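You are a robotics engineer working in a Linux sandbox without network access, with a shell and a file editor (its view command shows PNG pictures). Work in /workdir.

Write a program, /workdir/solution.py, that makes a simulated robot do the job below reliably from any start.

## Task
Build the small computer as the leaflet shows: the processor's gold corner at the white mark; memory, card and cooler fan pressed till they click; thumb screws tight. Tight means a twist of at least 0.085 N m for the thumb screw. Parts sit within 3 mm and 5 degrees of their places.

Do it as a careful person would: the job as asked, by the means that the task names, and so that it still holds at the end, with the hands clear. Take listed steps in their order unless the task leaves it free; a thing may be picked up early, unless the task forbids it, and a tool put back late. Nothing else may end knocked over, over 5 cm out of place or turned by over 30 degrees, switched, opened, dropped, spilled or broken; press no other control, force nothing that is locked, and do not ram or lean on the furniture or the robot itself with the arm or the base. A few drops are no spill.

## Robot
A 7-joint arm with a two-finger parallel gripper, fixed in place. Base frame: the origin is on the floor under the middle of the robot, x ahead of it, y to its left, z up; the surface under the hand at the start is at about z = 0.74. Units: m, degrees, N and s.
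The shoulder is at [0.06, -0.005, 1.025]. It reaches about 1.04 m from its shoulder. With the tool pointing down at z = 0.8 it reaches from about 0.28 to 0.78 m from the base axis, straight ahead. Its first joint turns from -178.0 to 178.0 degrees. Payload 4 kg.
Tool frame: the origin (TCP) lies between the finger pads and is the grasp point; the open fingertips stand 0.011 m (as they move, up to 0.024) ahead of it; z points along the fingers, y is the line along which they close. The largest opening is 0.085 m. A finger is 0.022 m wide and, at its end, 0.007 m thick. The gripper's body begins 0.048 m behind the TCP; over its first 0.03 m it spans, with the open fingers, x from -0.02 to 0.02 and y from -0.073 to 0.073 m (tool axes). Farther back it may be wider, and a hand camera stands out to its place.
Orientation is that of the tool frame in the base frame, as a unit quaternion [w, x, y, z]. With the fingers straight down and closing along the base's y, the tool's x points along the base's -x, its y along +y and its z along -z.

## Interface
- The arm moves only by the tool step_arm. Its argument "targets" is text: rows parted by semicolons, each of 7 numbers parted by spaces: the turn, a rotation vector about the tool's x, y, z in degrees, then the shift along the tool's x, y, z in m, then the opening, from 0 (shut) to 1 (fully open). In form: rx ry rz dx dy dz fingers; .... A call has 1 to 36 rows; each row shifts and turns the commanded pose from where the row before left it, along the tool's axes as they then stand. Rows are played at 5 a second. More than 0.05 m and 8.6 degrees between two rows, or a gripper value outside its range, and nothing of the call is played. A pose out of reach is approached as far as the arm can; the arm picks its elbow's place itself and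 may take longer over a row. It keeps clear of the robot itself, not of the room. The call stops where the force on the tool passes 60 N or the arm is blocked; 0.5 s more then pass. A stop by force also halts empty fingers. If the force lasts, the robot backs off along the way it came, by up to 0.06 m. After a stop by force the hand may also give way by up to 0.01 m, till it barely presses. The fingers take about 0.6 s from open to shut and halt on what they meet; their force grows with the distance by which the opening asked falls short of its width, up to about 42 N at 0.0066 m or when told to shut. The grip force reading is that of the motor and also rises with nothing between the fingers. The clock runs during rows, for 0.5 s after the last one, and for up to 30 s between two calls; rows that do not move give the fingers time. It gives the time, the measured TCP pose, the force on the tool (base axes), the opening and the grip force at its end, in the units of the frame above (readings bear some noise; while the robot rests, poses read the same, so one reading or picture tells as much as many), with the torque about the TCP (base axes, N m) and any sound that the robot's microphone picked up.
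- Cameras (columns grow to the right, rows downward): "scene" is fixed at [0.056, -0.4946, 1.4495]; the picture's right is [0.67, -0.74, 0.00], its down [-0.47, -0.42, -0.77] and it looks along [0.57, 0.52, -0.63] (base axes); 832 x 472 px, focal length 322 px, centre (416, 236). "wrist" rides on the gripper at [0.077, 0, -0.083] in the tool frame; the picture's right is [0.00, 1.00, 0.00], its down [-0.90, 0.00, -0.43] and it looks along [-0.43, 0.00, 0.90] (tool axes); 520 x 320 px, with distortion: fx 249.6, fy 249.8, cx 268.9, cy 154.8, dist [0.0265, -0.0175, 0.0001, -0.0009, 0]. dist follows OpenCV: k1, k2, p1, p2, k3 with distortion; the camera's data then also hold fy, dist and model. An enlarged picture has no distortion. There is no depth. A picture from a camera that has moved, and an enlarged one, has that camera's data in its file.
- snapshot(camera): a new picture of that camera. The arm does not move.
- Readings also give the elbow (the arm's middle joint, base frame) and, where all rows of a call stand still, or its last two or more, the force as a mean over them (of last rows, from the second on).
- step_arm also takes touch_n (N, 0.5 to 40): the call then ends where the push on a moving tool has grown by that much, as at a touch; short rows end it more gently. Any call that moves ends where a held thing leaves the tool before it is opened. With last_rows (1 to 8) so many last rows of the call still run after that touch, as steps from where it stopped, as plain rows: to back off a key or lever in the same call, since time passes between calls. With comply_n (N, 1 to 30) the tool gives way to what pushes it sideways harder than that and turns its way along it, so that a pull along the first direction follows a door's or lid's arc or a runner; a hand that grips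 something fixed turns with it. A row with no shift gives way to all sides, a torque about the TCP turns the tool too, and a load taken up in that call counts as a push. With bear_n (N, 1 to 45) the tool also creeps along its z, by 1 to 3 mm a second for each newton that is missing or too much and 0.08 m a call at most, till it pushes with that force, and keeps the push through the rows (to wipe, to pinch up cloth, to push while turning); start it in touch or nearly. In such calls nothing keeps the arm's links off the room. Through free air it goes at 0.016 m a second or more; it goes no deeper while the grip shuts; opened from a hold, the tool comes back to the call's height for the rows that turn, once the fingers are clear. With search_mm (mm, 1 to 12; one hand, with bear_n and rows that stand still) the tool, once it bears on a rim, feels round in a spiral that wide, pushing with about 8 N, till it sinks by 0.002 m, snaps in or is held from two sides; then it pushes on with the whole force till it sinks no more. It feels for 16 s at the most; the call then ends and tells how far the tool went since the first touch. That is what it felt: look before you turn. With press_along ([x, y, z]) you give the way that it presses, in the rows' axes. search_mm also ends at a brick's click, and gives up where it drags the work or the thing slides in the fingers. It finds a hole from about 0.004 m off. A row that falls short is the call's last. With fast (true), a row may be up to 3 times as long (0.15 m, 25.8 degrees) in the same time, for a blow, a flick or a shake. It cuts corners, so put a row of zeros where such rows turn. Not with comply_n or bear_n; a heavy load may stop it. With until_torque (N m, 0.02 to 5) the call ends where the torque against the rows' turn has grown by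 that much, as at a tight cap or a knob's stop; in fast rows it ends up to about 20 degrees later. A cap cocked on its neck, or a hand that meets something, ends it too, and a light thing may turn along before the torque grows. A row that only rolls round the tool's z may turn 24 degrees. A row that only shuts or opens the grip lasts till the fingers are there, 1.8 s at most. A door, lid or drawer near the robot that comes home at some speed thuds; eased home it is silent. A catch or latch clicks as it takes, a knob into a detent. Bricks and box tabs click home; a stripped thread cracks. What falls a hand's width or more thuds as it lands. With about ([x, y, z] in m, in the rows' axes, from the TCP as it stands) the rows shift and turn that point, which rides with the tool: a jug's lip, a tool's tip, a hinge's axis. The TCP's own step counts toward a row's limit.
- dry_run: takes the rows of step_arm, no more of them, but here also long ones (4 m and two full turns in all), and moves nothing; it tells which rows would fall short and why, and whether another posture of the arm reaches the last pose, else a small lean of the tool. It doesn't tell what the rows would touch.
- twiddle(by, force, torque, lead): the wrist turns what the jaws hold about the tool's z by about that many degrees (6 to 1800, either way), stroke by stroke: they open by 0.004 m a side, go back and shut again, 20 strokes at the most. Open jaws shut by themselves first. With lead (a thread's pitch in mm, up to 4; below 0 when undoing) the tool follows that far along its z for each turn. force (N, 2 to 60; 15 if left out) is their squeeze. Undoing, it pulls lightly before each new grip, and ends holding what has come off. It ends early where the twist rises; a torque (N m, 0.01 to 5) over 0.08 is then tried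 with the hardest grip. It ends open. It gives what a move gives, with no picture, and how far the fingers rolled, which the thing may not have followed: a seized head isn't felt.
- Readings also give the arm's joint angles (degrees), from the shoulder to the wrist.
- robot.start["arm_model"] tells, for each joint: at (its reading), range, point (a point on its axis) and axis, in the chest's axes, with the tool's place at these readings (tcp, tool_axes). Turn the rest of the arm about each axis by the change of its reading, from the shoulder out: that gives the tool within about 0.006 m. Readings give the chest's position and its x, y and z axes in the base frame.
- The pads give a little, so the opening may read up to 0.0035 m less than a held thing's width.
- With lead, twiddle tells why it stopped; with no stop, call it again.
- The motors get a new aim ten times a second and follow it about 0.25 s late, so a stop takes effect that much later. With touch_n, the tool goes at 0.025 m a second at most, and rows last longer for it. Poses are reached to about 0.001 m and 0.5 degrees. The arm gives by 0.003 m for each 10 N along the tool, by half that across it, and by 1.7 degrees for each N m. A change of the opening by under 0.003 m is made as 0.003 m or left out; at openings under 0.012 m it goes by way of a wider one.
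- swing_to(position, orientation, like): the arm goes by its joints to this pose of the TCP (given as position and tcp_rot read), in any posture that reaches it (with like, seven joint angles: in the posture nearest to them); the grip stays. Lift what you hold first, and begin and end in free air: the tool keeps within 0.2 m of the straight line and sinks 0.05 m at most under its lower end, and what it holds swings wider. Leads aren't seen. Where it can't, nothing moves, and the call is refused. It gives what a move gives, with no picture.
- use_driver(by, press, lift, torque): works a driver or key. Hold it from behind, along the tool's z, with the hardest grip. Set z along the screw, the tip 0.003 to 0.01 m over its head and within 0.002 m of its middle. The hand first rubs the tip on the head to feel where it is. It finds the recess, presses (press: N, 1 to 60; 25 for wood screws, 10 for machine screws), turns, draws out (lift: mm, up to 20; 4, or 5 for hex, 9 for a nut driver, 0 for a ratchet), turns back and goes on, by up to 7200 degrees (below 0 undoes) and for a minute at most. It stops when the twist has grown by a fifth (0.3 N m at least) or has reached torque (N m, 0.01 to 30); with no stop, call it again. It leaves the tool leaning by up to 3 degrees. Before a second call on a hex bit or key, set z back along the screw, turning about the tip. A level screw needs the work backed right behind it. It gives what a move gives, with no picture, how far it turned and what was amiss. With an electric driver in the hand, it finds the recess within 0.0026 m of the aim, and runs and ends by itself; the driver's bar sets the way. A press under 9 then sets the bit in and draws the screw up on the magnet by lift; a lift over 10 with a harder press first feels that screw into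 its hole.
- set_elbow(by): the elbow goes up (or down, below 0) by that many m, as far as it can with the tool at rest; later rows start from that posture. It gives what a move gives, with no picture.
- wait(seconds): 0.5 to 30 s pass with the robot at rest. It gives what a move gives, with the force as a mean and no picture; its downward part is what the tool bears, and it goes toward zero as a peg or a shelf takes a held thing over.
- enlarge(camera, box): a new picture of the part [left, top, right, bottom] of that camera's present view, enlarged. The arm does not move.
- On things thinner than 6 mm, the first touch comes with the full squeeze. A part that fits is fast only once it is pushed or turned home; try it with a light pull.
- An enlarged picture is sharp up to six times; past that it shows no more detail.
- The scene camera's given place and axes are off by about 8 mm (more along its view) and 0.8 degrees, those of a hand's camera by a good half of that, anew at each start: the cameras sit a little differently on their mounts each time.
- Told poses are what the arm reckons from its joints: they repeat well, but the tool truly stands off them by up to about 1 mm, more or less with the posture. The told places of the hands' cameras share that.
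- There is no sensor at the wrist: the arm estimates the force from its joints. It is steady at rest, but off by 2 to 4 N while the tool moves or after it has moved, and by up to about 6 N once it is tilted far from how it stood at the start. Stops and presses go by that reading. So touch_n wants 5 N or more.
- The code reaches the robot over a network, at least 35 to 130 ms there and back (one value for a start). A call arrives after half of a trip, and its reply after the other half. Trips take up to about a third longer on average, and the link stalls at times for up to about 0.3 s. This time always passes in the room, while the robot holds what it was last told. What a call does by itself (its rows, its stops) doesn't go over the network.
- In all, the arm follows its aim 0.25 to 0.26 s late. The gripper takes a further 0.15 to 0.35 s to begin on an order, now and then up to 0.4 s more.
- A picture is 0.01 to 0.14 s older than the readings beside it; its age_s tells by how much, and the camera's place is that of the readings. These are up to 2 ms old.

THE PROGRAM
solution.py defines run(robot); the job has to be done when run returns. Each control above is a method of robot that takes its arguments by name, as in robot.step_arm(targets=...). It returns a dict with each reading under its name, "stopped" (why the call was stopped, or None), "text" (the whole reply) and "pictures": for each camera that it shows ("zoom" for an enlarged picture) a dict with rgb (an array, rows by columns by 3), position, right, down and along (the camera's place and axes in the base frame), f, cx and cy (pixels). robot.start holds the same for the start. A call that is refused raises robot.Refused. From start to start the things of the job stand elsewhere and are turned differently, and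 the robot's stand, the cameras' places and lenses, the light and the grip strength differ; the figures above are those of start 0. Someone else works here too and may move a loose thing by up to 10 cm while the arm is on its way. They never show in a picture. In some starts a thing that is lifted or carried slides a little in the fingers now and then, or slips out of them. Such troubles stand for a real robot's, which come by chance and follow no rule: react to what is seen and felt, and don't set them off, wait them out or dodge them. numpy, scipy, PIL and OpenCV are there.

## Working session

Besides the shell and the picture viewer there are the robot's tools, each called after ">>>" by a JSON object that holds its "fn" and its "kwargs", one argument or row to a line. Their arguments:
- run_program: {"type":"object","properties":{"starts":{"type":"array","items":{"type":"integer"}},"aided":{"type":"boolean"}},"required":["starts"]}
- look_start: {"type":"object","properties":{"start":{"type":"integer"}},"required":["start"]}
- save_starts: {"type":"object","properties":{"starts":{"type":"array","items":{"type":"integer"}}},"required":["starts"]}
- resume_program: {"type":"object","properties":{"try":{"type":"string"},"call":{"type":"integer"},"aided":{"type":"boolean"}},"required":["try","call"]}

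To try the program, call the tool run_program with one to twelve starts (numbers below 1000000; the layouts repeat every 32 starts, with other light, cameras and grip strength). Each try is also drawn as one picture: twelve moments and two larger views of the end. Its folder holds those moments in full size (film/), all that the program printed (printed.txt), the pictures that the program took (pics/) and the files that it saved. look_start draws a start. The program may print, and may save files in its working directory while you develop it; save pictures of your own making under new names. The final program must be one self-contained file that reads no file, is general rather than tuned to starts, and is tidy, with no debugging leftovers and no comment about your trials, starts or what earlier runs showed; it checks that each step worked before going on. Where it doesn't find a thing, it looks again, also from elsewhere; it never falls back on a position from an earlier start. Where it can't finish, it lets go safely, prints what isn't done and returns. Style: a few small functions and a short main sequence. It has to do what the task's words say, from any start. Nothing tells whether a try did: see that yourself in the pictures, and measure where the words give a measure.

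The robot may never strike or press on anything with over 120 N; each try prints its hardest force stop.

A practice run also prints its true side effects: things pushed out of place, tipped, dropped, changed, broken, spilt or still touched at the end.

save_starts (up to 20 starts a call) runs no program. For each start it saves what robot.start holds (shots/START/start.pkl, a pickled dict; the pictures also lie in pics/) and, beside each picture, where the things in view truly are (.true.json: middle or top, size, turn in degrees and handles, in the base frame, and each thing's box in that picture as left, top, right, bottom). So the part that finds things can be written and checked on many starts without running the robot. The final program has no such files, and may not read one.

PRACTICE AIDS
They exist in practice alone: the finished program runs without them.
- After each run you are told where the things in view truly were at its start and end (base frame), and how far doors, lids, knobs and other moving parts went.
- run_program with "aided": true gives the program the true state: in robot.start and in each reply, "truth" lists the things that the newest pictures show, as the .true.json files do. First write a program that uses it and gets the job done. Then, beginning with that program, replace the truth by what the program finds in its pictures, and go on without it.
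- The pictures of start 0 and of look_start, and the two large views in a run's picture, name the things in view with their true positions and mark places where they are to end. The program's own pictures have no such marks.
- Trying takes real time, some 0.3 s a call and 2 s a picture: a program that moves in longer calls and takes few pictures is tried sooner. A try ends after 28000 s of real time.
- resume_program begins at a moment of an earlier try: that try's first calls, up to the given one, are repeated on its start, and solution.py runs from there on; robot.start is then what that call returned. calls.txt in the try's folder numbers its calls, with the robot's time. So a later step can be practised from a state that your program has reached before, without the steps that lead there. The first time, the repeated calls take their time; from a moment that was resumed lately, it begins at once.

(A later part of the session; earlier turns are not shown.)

>>> {"fn": "run_program", "kwargs": {
  "starts": [1,5,14,15,16,17],
  "aided": true
}}

```text
start 1: the program ran to its end; ended at 843 s after 519 calls; force stops 0; side effects: none; picture: runs/026_start1/film.png
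truly, at the start (base frame, m): small mainboard middle [0.169, 0.642, 0.768], turned -42.0 degrees; new processor middle [0.189, 0.369, 0.756], turned -20.0 degrees; small heatsink middle [0.118, 0.464, 0.757], turned 137.0 degrees; slim power unit middle [0.475, 0.024, 0.761], turned 41.0 degrees; twin drive cage middle [0.567, 0.265, 0.763], turned -22.0 degrees; small hard drive middle [0.693, 0.149, 0.78], turned -52.0 degrees; small hard drive middle [0.713, 0.122, 0.78], turned -52.0 degrees; white case fan middle [0.825, 0.222, 0.77], turned -140.0 degrees; thumb screw middle [0.248, 0.322, 0.763], turned -43.0 degrees; thumb screw middle [0.278, 0.294, 0.763], turned -43.0 degrees; thumb screw middle [0.309, 0.265, 0.763], turned -43.0 degrees; cooler fan middle [-0.022, 0.545, 0.747], turned -9.0 degrees; blue memory module middle [0.514, 0.108, 0.76], turned -61.0 degrees; blue memory module middle [0.542, 0.123, 0.76], turned -61.0 degrees; network card middle [0.386, 0.189, 0.769], turned -40.0 degrees; memory stand middle [0.528, 0.116, 0.746], turned -61.0 degrees
truly, at the end (base frame, m): small mainboard middle [0.356, 0.462, 0.77], turned -45.0 degrees; new processor middle [0.189, 0.368, 0.756], turned -18.0 degrees; small heatsink middle [0.368, 0.451, 0.78], turned 132.0 degrees; slim power unit middle [0.474, 0.025, 0.761], turned 40.0 degrees; twin drive cage middle [0.473, 0.344, 0.777], turned -32.0 degrees; small hard drive middle [0.452, 0.404, 0.791], turned -45.0 degrees; small hard drive middle [0.554, 0.308, 0.761], turned -45.0 degrees; white case fan middle [0.615, 0.163, 0.747], turned -118.0 degrees; thumb screw middle [0.35, 0.302, 0.747], turned -130.0 degrees; thumb screw middle [0.315, 0.433, 0.765], turned 45.0 degrees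; thumb screw middle [0.244, 0.438, 0.763], turned 4.0 degrees; cooler fan middle [0.371, 0.462, 0.799], turned -44.0 degrees; blue memory module middle [0.329, 0.431, 0.781], turned -44.0 degrees; blue memory module middle [0.432, 0.248, 0.769], turned -51.0 degrees; network card middle [0.353, 0.236, 0.744], turned 30.0 degrees; leaflet middle [0.62, 0.504, 0.873], turned -46.0 degrees

start 5: the program ran to its end; ended at 813 s after 507 calls; force stops 0; side effects: none; picture: runs/026_start5/film.png
truly, at the start (base frame, m): small mainboard middle [0.293, 0.6, 0.768], turned -49.0 degrees; new processor middle [0.24, 0.268, 0.756], turned -42.0 degrees; small heatsink middle [0.222, 0.447, 0.757], turned 114.0 degrees; slim power unit middle [0.621, 0.174, 0.761], turned -45.0 degrees; twin drive cage middle [0.674, 0.114, 0.763], turned -35.0 degrees; small hard drive middle [0.749, 0.098, 0.78], turned -46.0 degrees; small hard drive middle [0.772, 0.074, 0.78], turned -46.0 degrees; white case fan middle [0.667, -0.09, 0.77], turned 133.0 degrees; thumb screw middle [0.332, 0.264, 0.763], turned -52.0 degrees; thumb screw middle [0.358, 0.231, 0.763], turned -52.0 degrees; thumb screw middle [0.384, 0.198, 0.763], turned -52.0 degrees; cooler fan middle [0.153, 0.519, 0.747], turned 158.0 degrees; blue memory module middle [0.514, 0.029, 0.76], turned -75.0 degrees; blue memory module middle [0.545, 0.037, 0.76], turned -75.0 degrees; network card middle [0.441, 0.126, 0.769], turned -47.0 degrees; processor rest middle [0.24, 0.268, 0.747], turned -42.0 degrees
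truly, at the end (base frame, m): small mainboard middle [0.427, 0.391, 0.77], turned -45.0 degrees; new processor middle [0.242, 0.267, 0.756], turned -42.0 degrees; small heatsink middle [0.435, 0.378, 0.78], turned 137.0 degrees; slim power unit middle [0.623, 0.173, 0.761], turned -43.0 degrees; twin drive cage middle [0.613, 0.181, 0.805], turned -41.0 degrees; small hard drive middle [0.496, 0.348, 0.778], turned -22.0 degrees; small hard drive middle [0.542, 0.285, 0.783], turned -48.0 degrees; white case fan middle [0.625, 0.004, 0.747], turned 127.0 degrees; thumb screw middle [0.535, 0.34, 0.755], turned -90.0 degrees; thumb screw middle [0.462, 0.18, 0.756], turned -71.0 degrees; cooler fan middle [0.451, 0.418, 0.785], turned 136.0 degrees; blue memory module middle [0.403, 0.364, 0.781], turned -45.0 degrees; blue memory module middle [0.47, 0.167, 0.748], turned -40.0 degrees; network card middle [0.417, 0.214, 0.77], turned -77.0 degrees; small computer case middle [0.468, 0.336, 0.775], turned -45.0 degrees; leaflet middle [0.665, 0.594, 0.873], turned -48.0 degrees

start 14: the program ran to its end; ended at 835 s after 494 calls; force stops 0; side effects: none; picture: runs/026_start14/film.png
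truly, at the start (base frame, m): small mainboard middle [0.176, 0.659, 0.768], turned -79.0 degrees; new processor middle [0.209, 0.377, 0.756], turned -80.0 degrees; small heatsink middle [0.046, 0.534, 0.757], turned -43.0 degrees; slim power unit middle [0.594, 0.259, 0.761], turned -71.0 degrees; twin drive cage middle [0.78, 0.087, 0.763], turned 153.0 degrees; small hard drive middle [0.607, 0.07, 0.78], turned -49.0 degrees; small hard drive middle [0.63, 0.044, 0.78], turned -49.0 degrees; white case fan middle [0.513, -0.005, 0.77], turned 89.0 degrees; thumb screw middle [0.253, 0.278, 0.763], turned -26.0 degrees; thumb screw middle [0.291, 0.26, 0.763], turned -26.0 degrees; thumb screw middle [0.329, 0.242, 0.763], turned -26.0 degrees; cooler fan middle [0.128, 0.429, 0.747], turned 20.0 degrees; blue memory module middle [0.492, 0.12, 0.76], turned -49.0 degrees; blue memory module middle [0.516, 0.141, 0.76], turned -49.0 degrees; network card middle [0.358, 0.177, 0.769], turned -46.0 degrees; memory stand middle [0.504, 0.131, 0.746], turned -49.0 degrees
truly, at the end (base frame, m): small mainboard middle [0.356, 0.462, 0.77], turned -45.0 degrees; new processor middle [0.207, 0.376, 0.756], turned -81.0 degrees; small heatsink middle [0.37, 0.453, 0.78], turned -45.0 degrees; slim power unit middle [0.593, 0.258, 0.761], turned -72.0 degrees; twin drive cage middle [0.587, 0.179, 0.763], turned -85.0 degrees; small hard drive middle [0.596, 0.106, 0.765], turned -49.0 degrees; small hard drive middle [0.47, 0.387, 0.791], turned -45.0 degrees; white case fan middle [0.41, 0.204, 0.755], turned 45.0 degrees; thumb screw middle [0.247, 0.462, 0.769], turned -14.0 degrees; thumb screw middle [0.403, 0.351, 0.755], turned 127.0 degrees; cooler fan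 middle [0.344, 0.42, 0.783], turned -45.0 degrees; blue memory module middle [0.304, 0.408, 0.765], turned -40.0 degrees; blue memory module middle [0.454, 0.26, 0.766], turned -56.0 degrees; network card middle [0.355, 0.271, 0.773], turned -46.0 degrees; leaflet middle [0.668, 0.563, 0.873], turned -30.0 degrees; small computer case middle [0.398, 0.407, 0.775], turned -45.0 degrees

start 15: the program ran to its end; ended at 815 s after 501 calls; force stops 0; side effects: none; picture: runs/026_start15/film.png
truly, at the start (base frame, m): small mainboard middle [0.177, 0.602, 0.768], turned -33.0 degrees; new processor middle [0.177, 0.384, 0.756], turned -19.0 degrees; small heatsink middle [0.033, 0.502, 0.757], turned 60.0 degrees; slim power unit middle [0.549, 0.271, 0.761], turned 132.0 degrees; twin drive cage middle [0.61, 0.207, 0.763], turned 150.0 degrees; small hard drive middle [0.685, 0.156, 0.78], turned -25.0 degrees; small hard drive middle [0.715, 0.142, 0.78], turned -25.0 degrees; white case fan middle [0.618, 0.066, 0.77], turned -108.0 degrees; thumb screw middle [0.205, 0.294, 0.763], turned -44.0 degrees; thumb screw middle [0.235, 0.265, 0.763], turned -44.0 degrees; thumb screw middle [0.265, 0.236, 0.763], turned -44.0 degrees; cooler fan middle [-0.016, 0.635, 0.747], turned -70.0 degrees; blue memory module middle [0.498, 0.104, 0.76], turned -52.0 degrees; blue memory module middle [0.523, 0.123, 0.76], turned -52.0 degrees; network card middle [0.344, 0.197, 0.769], turned -14.0 degrees; memory stand middle [0.511, 0.114, 0.746], turned -52.0 degrees
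truly, at the end (base frame, m): small mainboard middle [0.356, 0.462, 0.77], turned -45.0 degrees; new processor middle [0.178, 0.384, 0.756], turned -19.0 degrees; small heatsink middle [0.363, 0.448, 0.78], turned 135.0 degrees; slim power unit middle [0.55, 0.272, 0.761], turned 133.0 degrees; twin drive cage middle [0.486, 0.341, 0.788], turned -134.0 degrees; small hard drive middle [0.436, 0.422, 0.775], turned -45.0 degrees; small hard drive middle [0.438, 0.394, 0.777], turned -45.0 degrees; white case fan middle [0.572, 0.204, 0.747], turned -149.0 degrees; thumb screw middle [0.395, 0.359, 0.763], turned -32.0 degrees; thumb screw middle [0.323, 0.46, 0.773], turned 36.0 degrees; thumb screw middle [0.254, 0.466, 0.767], turned -22.0 degrees; cooler fan middle [0.345, 0.544, 0.781], turned 135.0 degrees; blue memory module middle [0.328, 0.426, 0.77], turned -45.0 degrees; blue memory module middle [0.476, 0.222, 0.762], turned -51.0 degrees; network card middle [0.354, 0.288, 0.752], turned 45.0 degrees; small computer case middle [0.398, 0.407, 0.775], turned -45.0 degrees

start 16: the program ran to its end; ended at 825 s after 499 calls; force stops 0; side effects: none; picture: runs/026_start16/film.png
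truly, at the start (base frame, m): small mainboard middle [0.252, 0.663, 0.768], turned -40.0 degrees; new processor middle [0.233, 0.362, 0.756], turned -50.0 degrees; small heatsink middle [0.188, 0.493, 0.757], turned 157.0 degrees; slim power unit middle [0.701, 0.283, 0.761], turned -41.0 degrees; twin drive cage middle [0.651, 0.049, 0.763], turned 131.0 degrees; small hard drive middle [0.829, 0.25, 0.78], turned -56.0 degrees; small hard drive middle [0.848, 0.222, 0.78], turned -56.0 degrees; white case fan middle [0.824, 0.086, 0.77], turned -113.0 degrees; thumb screw middle [0.304, 0.327, 0.763], turned -63.0 degrees; thumb screw middle [0.323, 0.29, 0.763], turned -63.0 degrees; thumb screw middle [0.343, 0.252, 0.763], turned -63.0 degrees; cooler fan middle [0.055, 0.578, 0.747], turned 21.0 degrees; blue memory module middle [0.584, 0.151, 0.76], turned -23.0 degrees; blue memory module middle [0.597, 0.18, 0.76], turned -23.0 degrees; network card middle [0.429, 0.182, 0.769], turned -65.0 degrees; processor rest middle [0.233, 0.362, 0.747], turned -50.0 degrees
truly, at the end (base frame, m): small mainboard middle [0.427, 0.462, 0.77], turned -45.0 degrees; new processor middle [0.234, 0.361, 0.756], turned -48.0 degrees; small heatsink middle [0.432, 0.445, 0.78], turned 134.0 degrees; slim power unit middle [0.7, 0.283, 0.761], turned -42.0 degrees; twin drive cage middle [0.569, 0.219, 0.783], turned -121.0 degrees; small hard drive middle [0.521, 0.404, 0.791], turned -46.0 degrees; small hard drive middle [0.561, 0.346, 0.783], turned -47.0 degrees; white case fan middle [0.691, 0.141, 0.747], turned -80.0 degrees; thumb screw middle [0.465, 0.353, 0.755], turned -87.0 degrees; thumb screw middle [0.529, 0.391, 0.755], turned -27.0 degrees;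 cooler fan middle [0.357, 0.458, 0.776], turned -169.0 degrees; blue memory module middle [0.401, 0.434, 0.79], turned -50.0 degrees; blue memory module middle [0.46, 0.255, 0.761], turned -38.0 degrees; network card middle [0.411, 0.261, 0.744], turned 32.0 degrees; small computer case middle [0.468, 0.407, 0.775], turned -45.0 degrees; leaflet middle [0.685, 0.608, 0.873], turned -48.0 degrees

start 17: the program ran to its end; ended at 862 s after 525 calls; force stops 0; side effects: none; picture: runs/026_start17/film.png
truly, at the start (base frame, m): small mainboard middle [0.279, 0.68, 0.768], turned -50.0 degrees; new processor middle [0.257, 0.346, 0.756], turned -19.0 degrees; small heatsink middle [0.141, 0.52, 0.757], turned 67.0 degrees; slim power unit middle [0.753, -0.01, 0.761], turned 151.0 degrees; twin drive cage middle [0.664, 0.249, 0.763], turned 73.0 degrees; small hard drive middle [0.74, 0.169, 0.78], turned -48.0 degrees; small hard drive middle [0.763, 0.144, 0.78], turned -48.0 degrees; white case fan middle [0.698, 0.046, 0.77], turned 39.0 degrees; thumb screw middle [0.351, 0.336, 0.763], turned -45.0 degrees; thumb screw middle [0.381, 0.306, 0.763], turned -45.0 degrees; thumb screw middle [0.41, 0.276, 0.763], turned -45.0 degrees; cooler fan middle [0.011, 0.595, 0.747], turned -19.0 degrees; blue memory module middle [0.569, 0.131, 0.76], turned -26.0 degrees; blue memory module middle [0.583, 0.16, 0.76], turned -26.0 degrees; network card middle [0.42, 0.172, 0.769], turned -62.0 degrees; screw stand middle [0.381, 0.306, 0.748], turned -45.0 degrees
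truly, at the end (base frame, m): small mainboard middle [0.427, 0.462, 0.77], turned -45.0 degrees; new processor middle [0.256, 0.346, 0.756], turned -20.0 degrees; small heatsink middle [0.453, 0.46, 0.786], turned 137.0 degrees; slim power unit middle [0.754, -0.011, 0.761], turned 154.0 degrees; twin drive cage middle [0.538, 0.328, 0.778], turned -14.0 degrees; small hard drive middle [0.503, 0.418, 0.775], turned -45.0 degrees; small hard drive middle [0.523, 0.404, 0.798], turned 108.0 degrees; white case fan middle [0.61, -0.023, 0.747], turned -110.0 degrees; thumb screw middle [0.473, 0.351, 0.755], turned 122.0 degrees; thumb screw middle [0.318, 0.462, 0.769], turned -16.0 degrees; thumb screw middle [0.448, 0.324, 0.755], turned 90.0 degrees; cooler fan middle [0.057, 0.589, 0.747], turned -21.0 degrees; blue memory module middle [0.402, 0.433, 0.781], turned -45.0 degrees; blue memory module middle [0.576, 0.146, 0.755], turned -26.0 degrees; network card middle [0.417, 0.237, 0.745], turned 100.0 degrees; small computer case middle [0.468, 0.407, 0.775], turned -45.0 degrees
```

```bash
cd /workdir && wc -l src/*.py
```

```text
  116 src/a_base.py
  171 src/b_models.py
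  192 src/c_vision.py
   94 src/d_detect.py
  186 src/e_motion.py
  184 src/f_bench.py
   34 src/g_lost.py
  146 src/h_plan.py
  284 src/i_steps.py
 1407 total
```

```bash
cd /workdir && cat src/a_base.py src/b_models.py
```

```text
"""Builds the small computer in the order of its leaflet.

Every part is described by a few coloured prisms. Parts are found, and measured
on the table, in the hand and in their places, by fitting those prisms to
pictures of the hand camera. Lengths are in mm, angles in degrees, and a pose
is a 4 x 4 matrix.
"""
from collections import namedtuple
from contextlib import suppress
from functools import lru_cache
from itertools import product

import cv2
import numpy as np
from scipy.optimize import least_squares
from scipy.spatial.transform import Rotation

TABLE_Z, FLOOR_Z = 740.0, 748.0
SHOULDER = np.array([60.0, 0.0, 1025.0])


# ---------------------------------------------------------------- geometry

def frame(x=0.0, y=0.0, z=0.0, rx=0.0, ry=0.0, rz=0.0):
    """The pose with this shift and this rotation vector."""
    pose = np.eye(4)
    pose[:3, :3] = Rotation.from_rotvec([rx, ry, rz], degrees=True).as_matrix()
    pose[:3, 3] = x, y, z
    return pose


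def offsets(pose):
    """The six numbers from which frame() makes this pose."""
    return np.r_[pose[:3, 3], Rotation.from_matrix(pose[:3, :3]).as_rotvec(degrees=True)]


inv = np.linalg.inv
norm = np.linalg.norm


def moved(pose, points):
    return np.asarray(points) @ pose[:3, :3].T + pose[:3, 3]


def wrapped(angle):
    return (angle + 180.0) % 360.0 - 180.0


def yaw_of(pose):
    return np.degrees(np.arctan2(pose[1, 0], pose[0, 0]))


def bearing(point):
    return np.degrees(np.arctan2(point[..., 1] - SHOULDER[1], point[..., 0] - SHOULDER[0]))


def raised(pose, height):
    return frame(z=height) @ pose


Solid = namedtuple("Solid", "normals limits starts ends colour")


def prism(corners, z0, z1, colour):
    """An upright solid on a convex, counter-clockwise outline."""
    corners = np.array(corners, float)
    sides = np.roll(corners, -1, 0) - corners
    out = np.c_[sides[:, 1], -sides[:, 0]] / norm(sides, axis=1)[:, None]
    low, high = (np.c_[corners, np.full(len(corners), z)] for z in (z0, z1))
    return Solid(normals=np.r_[np.c_[out, np.zeros(len(out))], [[0, 0, 1], [0, 0, -1]]],
                 limits=np.r_[(out * corners).sum(1), z1, -z0],
                 starts=np.r_[high, low, low],
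                 ends=np.r_[np.roll(high, -1, 0), np.roll(low, -1, 0), high],
                 colour=np.array(colour, float))


def box(x0, x1, y0, y1, z0, z1, colour):
    (x0, x1), (y0, y1) = sorted((x0, x1)), sorted((y0, y1))
    return prism([(x0, y0), (x1, y0), (x1, y1), (x0, y1)], z0, z1, colour)


def disc(x, y, radius, z0, z1, colour, sides=20):
    turn = np.arange(sides) * 2 * np.pi / sides
    return prism(np.c_[x + radius * np.cos(turn), y + radius * np.sin(turn)], z0, z1, colour)


def placed(solids, pose):
    """The solids, carried to the pose."""
    return [Solid(normals, solid.limits + normals @ pose[:3, 3], moved(pose, solid.starts), moved(pose, solid.ends),
                  solid.colour) for solid in solids for normals in [solid.normals @ pose[:3, :3].T]]


def corners(solids, pose=np.eye(4)):
    return moved(pose, np.concatenate([solid.starts for solid in solids]))


def extent(solids, pose=np.eye(4)):
    """The low and the high corner of the box round the solids."""
    points = corners(solids, pose)
    return np.array([points.min(0), points.max(0)])


def footprint(solids, pose):
    return cv2.convexHull(corners(solids, pose)[:, :2].astype(np.float32))


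def edge_points(solids, spacing=4.0):
    starts, ends = corners(solids), np.concatenate([solid.ends for solid in solids])
    return np.concatenate([np.linspace(a, b, 2 + int(min(norm(b - a) / spacing, 100))) for a, b in zip(starts, ends)])


def distance(points, solids):
    """Roughly how far the nearest of the points lies outside the solids."""
    return min(((points @ solid.normals.T - solid.limits).max(1).min(initial=np.inf) for solid in solids), default=np.inf)


# ---------------------------------------------------------------- the parts

TABLE = np.array([160.0, 165.0, 155.0])
GREEN, MINT, TEAL, BLUE = (40, 95, 50), (80, 165, 110), (115, 145, 145), (50, 80, 180)
RED, PINK, YELLOW, GOLD, BRASS = (205, 60, 50), (185, 90, 80), (255, 210, 50), (235, 185, 90), (205, 155, 55)
BLACK, DARK, GREY, STEEL = (50, 45, 42), (90, 86, 88), (165, 165, 168), (180, 168, 155)
CREAM, WHITE, GLARE = (235, 220, 195), (245, 238, 228), (400, 390, 370)
PURPLE, SHADED = (140, 80, 140), (200, 190, 180)
BOTH = (-1, 1)
SIDEWAYS = frame(rx=90) @ frame(ry=90)


def guides(x, y, a, b, along_a, along_b, height, colour):
    """Four angles, 3 thick, round the corners of a rectangle with half sides a and b."""
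    return [solid for i in BOTH for j in BOTH for solid in (
        box(x + i * a, x + i * (a + 3), y + j * (b + 3), y + j * (b - along_b), 0, height, colour),
        box(x + i * a, x + i * (a - along_a), y + j * b, y + j * (b + 3), 0, height, colour))]


def funnel(pose, inner, outer, length, height, chamfer, colour):
    """Two walls along the pose's x, bevelled towards the gap between them."""
    shape = [(inner, 0), (outer, 0), (outer, height), (inner + chamfer, height), (inner, height - chamfer)]
    return [solid for turn in (0, 180)
            for solid in placed([prism(shape, -length, length, colour)], pose @ frame(rz=turn) @ SIDEWAYS)]


def slot(pose, length, post_height, colour):
    return [*funnel(pose, 1, 3.65, length, 7.4, 1.2, colour),
            *funnel(pose @ frame(rz=90), length, length + 3.6, 3.65, post_height, 1.55, CREAM)]


SCREW_HOLES = ((-145, -67.5), (9, 53.5), (53, -40))
CASE_PINS = ((10, -68.5), (-145, 86.5))
CASE = [
    box(-158, 158, -99, 99, -2.7, 0, GREY), box(-158, 158, 96, 99, 0, 62, GREY), box(-158, 158, -99, -96, 0, 16, GREY),
    *(box(side * 155, side * 158, -99, 99, 0, 16, GREY) for side in BOTH),
    *(disc(x, y, 5, 0, 8, BRASS, 6) for x, y in SCREW_HOLES + CASE_PINS),
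    *(disc(x, y, 2.1, 0, 8.02, BLACK, 6) for x, y in SCREW_HOLES),
    *(disc(x, y, 2, 0, 12.6, BRASS, 10) for x, y in CASE_PINS),
    disc(-68, 9.5, 6, 0, 8, BLACK), *(box(33, 73, y, y + 8, 0, 8, GREY) for y in (-6, 74)),
    *guides(53, 38, 21.6, 54.6, 11, 11, 15.5, GREY), *guides(121, 22, 28.6, 70.6, 12, 12, 10.5, GREY),
    *guides(53, -80, 30.6, 8.1, 8, 8.1, 24, BLACK)]

BOARD = [
    box(-85, 85, -85, 85, -1.6, 0, GREEN), prism([(-17.1, -13.1), (-0.8, -13.1), (-17.1, 3.3)], 0, 0.02, WHITE),
    *(disc(x, y, radius, 0, z, colour) for x, y in ((-77, 77), (77, 44), (-77, -77), (78, -78))
      for radius, z, colour in ((5.1, 0.02, GOLD), (2.5, 0.04, DARK))),
    *(box(x0, x1, 65, 84, 0, z, colour) for x0, x1, z, colour in (
        (-49, -33, 26, STEEL), (-30, -14, 16, STEEL), (-10, 22, 13, BLUE), (26, 42, 26, STEEL), (47, 60, 22, PINK))),
    *(disc(x, y, 3.2, 0, 7.5, WHITE, 12) for x, y in (
        *((-14 + 9 * k, 55) for k in range(6)), (-44, 46), (-44, 29), (-44, 20), (62, -12), (62, -21))),
    *(box(-50.05 + 3.73 * k, -48.35 + 3.73 * k, -20, 4, 0, 20, BLACK) for k in range(7)),
    box(-9, 37, -5, 41, 0, 2.9, BLACK), box(-2.9, 30.9, 1.1, 34.9, 0, 3, BRASS), box(8.8, 19.2, 10.8, 25.2, 0, 3.1, BLACK),
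    *(disc(x, 18, 2, 0, 18.4, STEEL, 10) for x in (-20, 48)), box(72.2, 81.8, -25.6, 17.6, 0, 11, CREAM),
    *slot(frame(6, -38), 66.95, 12.9, BLUE), *slot(frame(6, -60), 66.95, 12.9, BLUE), *slot(frame(-68, 36, rz=90), 22.6, 8.9, CREAM)]

SCREW = [disc(0, 0, 6.95, 18.1, 30, RED), disc(0, 0, 4.5, 7.9, 18.1, RED), disc(0, 0, 2.05, 1, 7.9, STEEL, 10)]
PROCESSOR = [box(-18.9, 18.9, -18.8, 18.8, 0, 1.2, GREEN), box(-16.75, 16.75, -9.05, 9.05, 0, 1.8, CREAM),
             box(-14.8, 14.8, -15.3, 15.3, 0, 4.2, CREAM), prism([(-14.1, -14.45), (-3, -14.45), (-14.1, -3.3)], 0, 4.22, YELLOW)]
HEATSINK = [box(-27, 27, -27, 27, 0, 4, DARK), box(-40.7, 40.7, -6.9, 6.9, 0, 2.8, STEEL),
            *(box(-27, 27, 6.5 * k - 1.05, 6.5 * k + 1.05, 0, 28, CREAM) for k in range(-4, 5)),
            *(disc(side * 34, 0, 2.8, 0, 2.82, DARK) for side in BOTH),
            *(disc(side * 20, side * 20, 1.9, 20, 31.6, CREAM, 10) for side in BOTH)]
COOLER = [box(-25, 25, -25, 25, 0, 15, BLACK), disc(0, 0, 9.2, 0, 15.2, MINT)]
CARD = [box(-0.75, 0.75, -44, 44, 8, 48, GREEN), box(0, 0.77, -26, 18, 35.7, 43.8, WHITE), box(-0.7, 0.7, -22, 22, 0, 8, GOLD),
        box(0, 13, 24, 44, 12, 27, STEEL), box(0, 5, -38, -16, 12, 29.8, BLACK), box(0, 2.9, 2, 16, 14, 23.8, BLACK)]
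MEMORY = [box(-66.6, 66.6, -0.68, 0.68, 0, 30, GREEN), box(-62.1, 62.1, -2.5, 2.5, 9, 31, BLUE),
          box(-56, -10, -2.52, 0, 13, 27.3, WHITE)]
POWER = [box(-27.9, 27.9, -69.9, 69.9, 0, 42, GREY), box(-22, 22, -62.2, -30.1, 0, 42.02, YELLOW),
         box(-22, 22, -24.2, 16.1, 0, 42.02, WHITE), *(box(-20, 20, 26.1 + 6 * k, 29.1 + 6 * k, 0, 42.02, BLACK) for k in range(7))]
CAGE = [box(-20.9, 20.9, -53.9, 53.9, 0, 3, BLACK), box(-9, 9, -87.3, -53, 0, 2, TEAL), disc(0, -78, 2.8, 0, 2.02, GREY),
        *funnel(frame(), 50.8, 54.1, 17.9, 46, 1.55, TEAL),
        *(wall for x in (-12.5, 12.5) for wall in funnel(frame(x, rz=90), 5.35, 8.55, 54.05, 46, 1.55, TEAL)),
        *(box(side * 21, side * 21.1, 12 * k - 42.1, 12 * k - 37.1, 13.8, 35.9, BLACK) for side in BOTH for k in range(7))]
DRIVE = [box(-4.63, 4.63, -49.8, 49.8, 0.3, 70, BLACK), box(0, 4.65, -48.2, 48.2, 2, 69.3, GREY),
         box(0, 4.67, -35, 35, 8, 50, WHITE), box(0, 4.67, -35, 35, 50, 63.5, PURPLE)]
FAN = [box(-30, 30, -7.5, 7.5, 0, 60, WHITE), *placed([
    disc(0, 30, 28, -7.52, 7.52, SHADED), disc(0, 30, 12, -7.54, 7.54, WHITE), disc(0, 30, 11, 0, 7.56, GREY)], frame(rx=90))]
LEAFLET = placed([box(-210, 210, 0, 3, 0, 297, GLARE)], frame(y=-96, z=2, rx=-27))
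LEAFLET_SPACE = placed([prism([(-100, 0), (97, 0), (42, 270)], -212, 212, WHITE)], SIDEWAYS)
SURROUNDINGS = [box(-900, -600, -600, 900, -8, 900, WHITE), box(690, 900, -250, 900, -8, 300, WHITE)]

# The fingers may close on a handle, a box, across the named axes, reaching down its sides by one of the depths.
Handle = namedtuple("Handle", "bounds across depths")
# A part lies on the table turned by one of its sides. On its stand it waits in the seats, whose slots also take it
# in other poses. Which way round it is shows best from the heading called front.
Kind = namedtuple("Kind", "solids handles sides symmetry stand seats slots front", defaults=(1, [], [frame()], [], None))
UP, OVER = [frame()], [frame(ry=180)]
ON_X, ON_Y = ([frame(ry=90 * side) for side in BOTH], [frame(rx=90 * side) for side in BOTH])
KINDS = {
    "mainboard": Kind(BOARD, [Handle((-50, -26, -20, 4, 0, 20), "xy", (16, 11))], UP, 1,
                      [box(-62, 62, -62, 62, 0, 14, DARK)], [frame(z=15.6)], UP),
    "power unit": Kind(POWER, [Handle((-28, 28, -70, 70, 0, 42), "xz", (24, 17))], UP + ON_X + OVER),
    "memory": Kind(MEMORY, [Handle((-62, 62, -2.5, 2.5, 9, 31), "y", (14, 11)), Handle((-62, 62, -2.5, 2.5, 0, 31), "z", (4.5,))],
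                   ON_Y, 1, [box(-55, 55, -30, 30, 0, 13, DARK)], [frame(y=y, z=5) for y in (-16, 16)],
                   UP + [frame(z=70.1) @ side @ frame(z=-15.5) for side in ON_X], 90),
    "thumb screw": Kind(SCREW, [Handle((-7, 7, -7, 7, 18, 30), "y", (9, 12.5))], [frame(ry=90), frame(ry=76.5)] + OVER, 12,
                        [box(-60, 60, -18, 18, 0, 16, DARK)], [frame(x=x, z=8) for x in (-42, 0, 42)], UP),
    "cooler fan": Kind(COOLER, [Handle((-25, 25, -25, 25, 0, 15), "yz", (11,))], UP + OVER + ON_X[:1], 4),
    "processor": Kind(PROCESSOR, [Handle((-14.8, 14.8, -15.4, 15.4, 1.2, 4.2), "y", (2.8,))], UP + OVER, 1,
                      [box(-25, 25, -25, 25, 0, 3.2, DARK)], [frame(z=14)], UP),
    "cage": Kind(CAGE, [Handle((-21, 21, -54, 54, 0, 46), "xz", (22, 15))], UP + ON_X + OVER),
    "drive": Kind(DRIVE, [Handle((-4.7, 4.7, -50, 50, 0, 70), "x", (18, 13, 9, 7)), Handle((-4.7, 4.7, -50, 50, 0, 70), "z", (8.5,))],
                  ON_X + UP, 1, [box(-31, 31, -40, 40, 0, 23, DARK)], [frame(x=x, z=5) for x in (-17, 17)],
                  UP + [frame(z=49.8) @ side @ frame(z=-35) for side in ON_Y], 0),
    "card": Kind(CARD, [Handle((-0.75, 0.75, -44, 44, 8, 48), "x", (15, 11)), Handle((0.75, 13, 24, 44, 12, 27), "yz", (11, 8)),
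                        Handle((-0.75, 0.75, -22, 22, 0, 48), "z", (6,))], ON_X, 1, [box(-14, 14, -25, 35, 0, 12, DARK)],
                 [frame(y=-0.5, z=4.8, ry=2.2)], [frame(ry=-2.2), frame(ry=-2.2) @ frame(0, 29, 45.2, rx=90)], 0),
    "heatsink": Kind(HEATSINK, [Handle((-27, 27, -27, 27, 0, 28), "yxz", (16,))], UP + ON_Y[:1] + OVER, 2),
    "case fan": Kind(FAN, [Handle((-30, 30, -7.5, 7.5, 0, 60), "yxz", (20, 13))], UP + ON_Y + ON_X + OVER, front=90)}

# A part goes to its place on its host. It meets guides at the entry height above that place. Below the seated
# height it only waits for its fastening; for the snug length before that, it goes on only under a push.
Step = namedtuple("Step", "name host place entry seated fastening snug", defaults=(None, 0))
STEPS = [
    Step("mainboard", "case", frame(-67.5, 9.4, 9.6), 8, 2.6),
    Step("thumb screw", "case", frame(*SCREW_HOLES[0], 1.6), 9, 6, "screw"),
    Step("thumb screw", "case", frame(*SCREW_HOLES[1], 1.6), 9, 6, "screw"),
    Step("processor", "mainboard", frame(14, 18, 3), 4, 1.8),
    Step("heatsink", "mainboard", frame(14, 18, 7.1), 15, 5),
    Step("cooler fan", "heatsink", frame(0, 0, 28), 6.5, 4, "click"),
    Step("card", "mainboard", frame(-68, 38.2, 2.2), 7, 3.6, "click"),
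    Step("memory", "mainboard", frame(6, -38, 2.2), 11, 6.8, "click", 3.7),
    Step("memory", "mainboard", frame(6, -60, 2.2), 11, 6.8, "click", 3.7),
    Step("power unit", "case", frame(121, 22, 0), 13, 5),
    Step("cage", "case", frame(53, 38, 8), 10, 4),
    Step("thumb screw", "case", frame(*SCREW_HOLES[2], 2), 9, 6, "screw"),
    Step("case fan", "case", frame(53, -80, 0), 26, 8),
    Step("drive", "cage", frame(-12.5, 0, 3), 43, 8),
    Step("drive", "cage", frame(12.5, 0, 3), 43, 8)]


def turns_of(name):
    """The turns that leave a part as it was."""
    return [frame(rz=turn) for turn in range(0, 360, 360 // KINDS[name].symmetry)]


def lying(name, turn):
    """The part, so turned, on the plane z = 0 and over the origin."""
    low, high = extent(KINDS[name].solids, turn)
    return frame(*-(low + high)[:2] / 2, -low[2]) @ turn


# ---------------------------------------------------------------- the hand

PAD_EDGE = [(11, -37.5), (11, -3.6), (10.5, -1.8), (9.2, -0.5), (7.4, 0)]
PAD = PAD_EDGE + [(-x, z) for x, z in PAD_EDGE[::-1]]


def fingertip(width):
    """How far ahead of the TCP the fingers end at this opening."""
    return 11 + np.sqrt(57.15 ** 2 - (width / 2 - 5) ** 2) - 43.15


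def pads(width):
    pad = placed([prism(PAD, 0, 1.5, BLACK), prism(PAD, 1.5, 6.6, DARK)], frame(0, -width / 2, fingertip(width), rx=90))
    return pad + placed(pad, frame(rz=180))


def hand(width):
    """The fingers and the gripper in the tool's frame."""
    y, z = width / 2, fingertip(width)
    backing = [(y + 5, z - 53), (y + 32, z - 53), (y + 30, z - 45), (y + 13, z - 10), (y + 11, z - 5), (y + 5, z - 5)]
    links = [(5, -95), (64, -95), (max(y + 32.5, 64.5), -60), (y + 32, z - 47), (y + 15, z - 38), (y + 1, z - 38)]
    finger = placed([prism(backing, -8, 8, BLACK), prism(links, -19, 19, BLACK)], SIDEWAYS)
    return [*pads(width), *finger, *placed(finger, frame(rz=180)), disc(0, 0, 46, -330, -78, BLACK, 12)]


CAMERAS = [box(40, 103, -17, 17, -118, -75, BLACK), box(0, 82, -48, 48, -178, -135, WHITE)]
```

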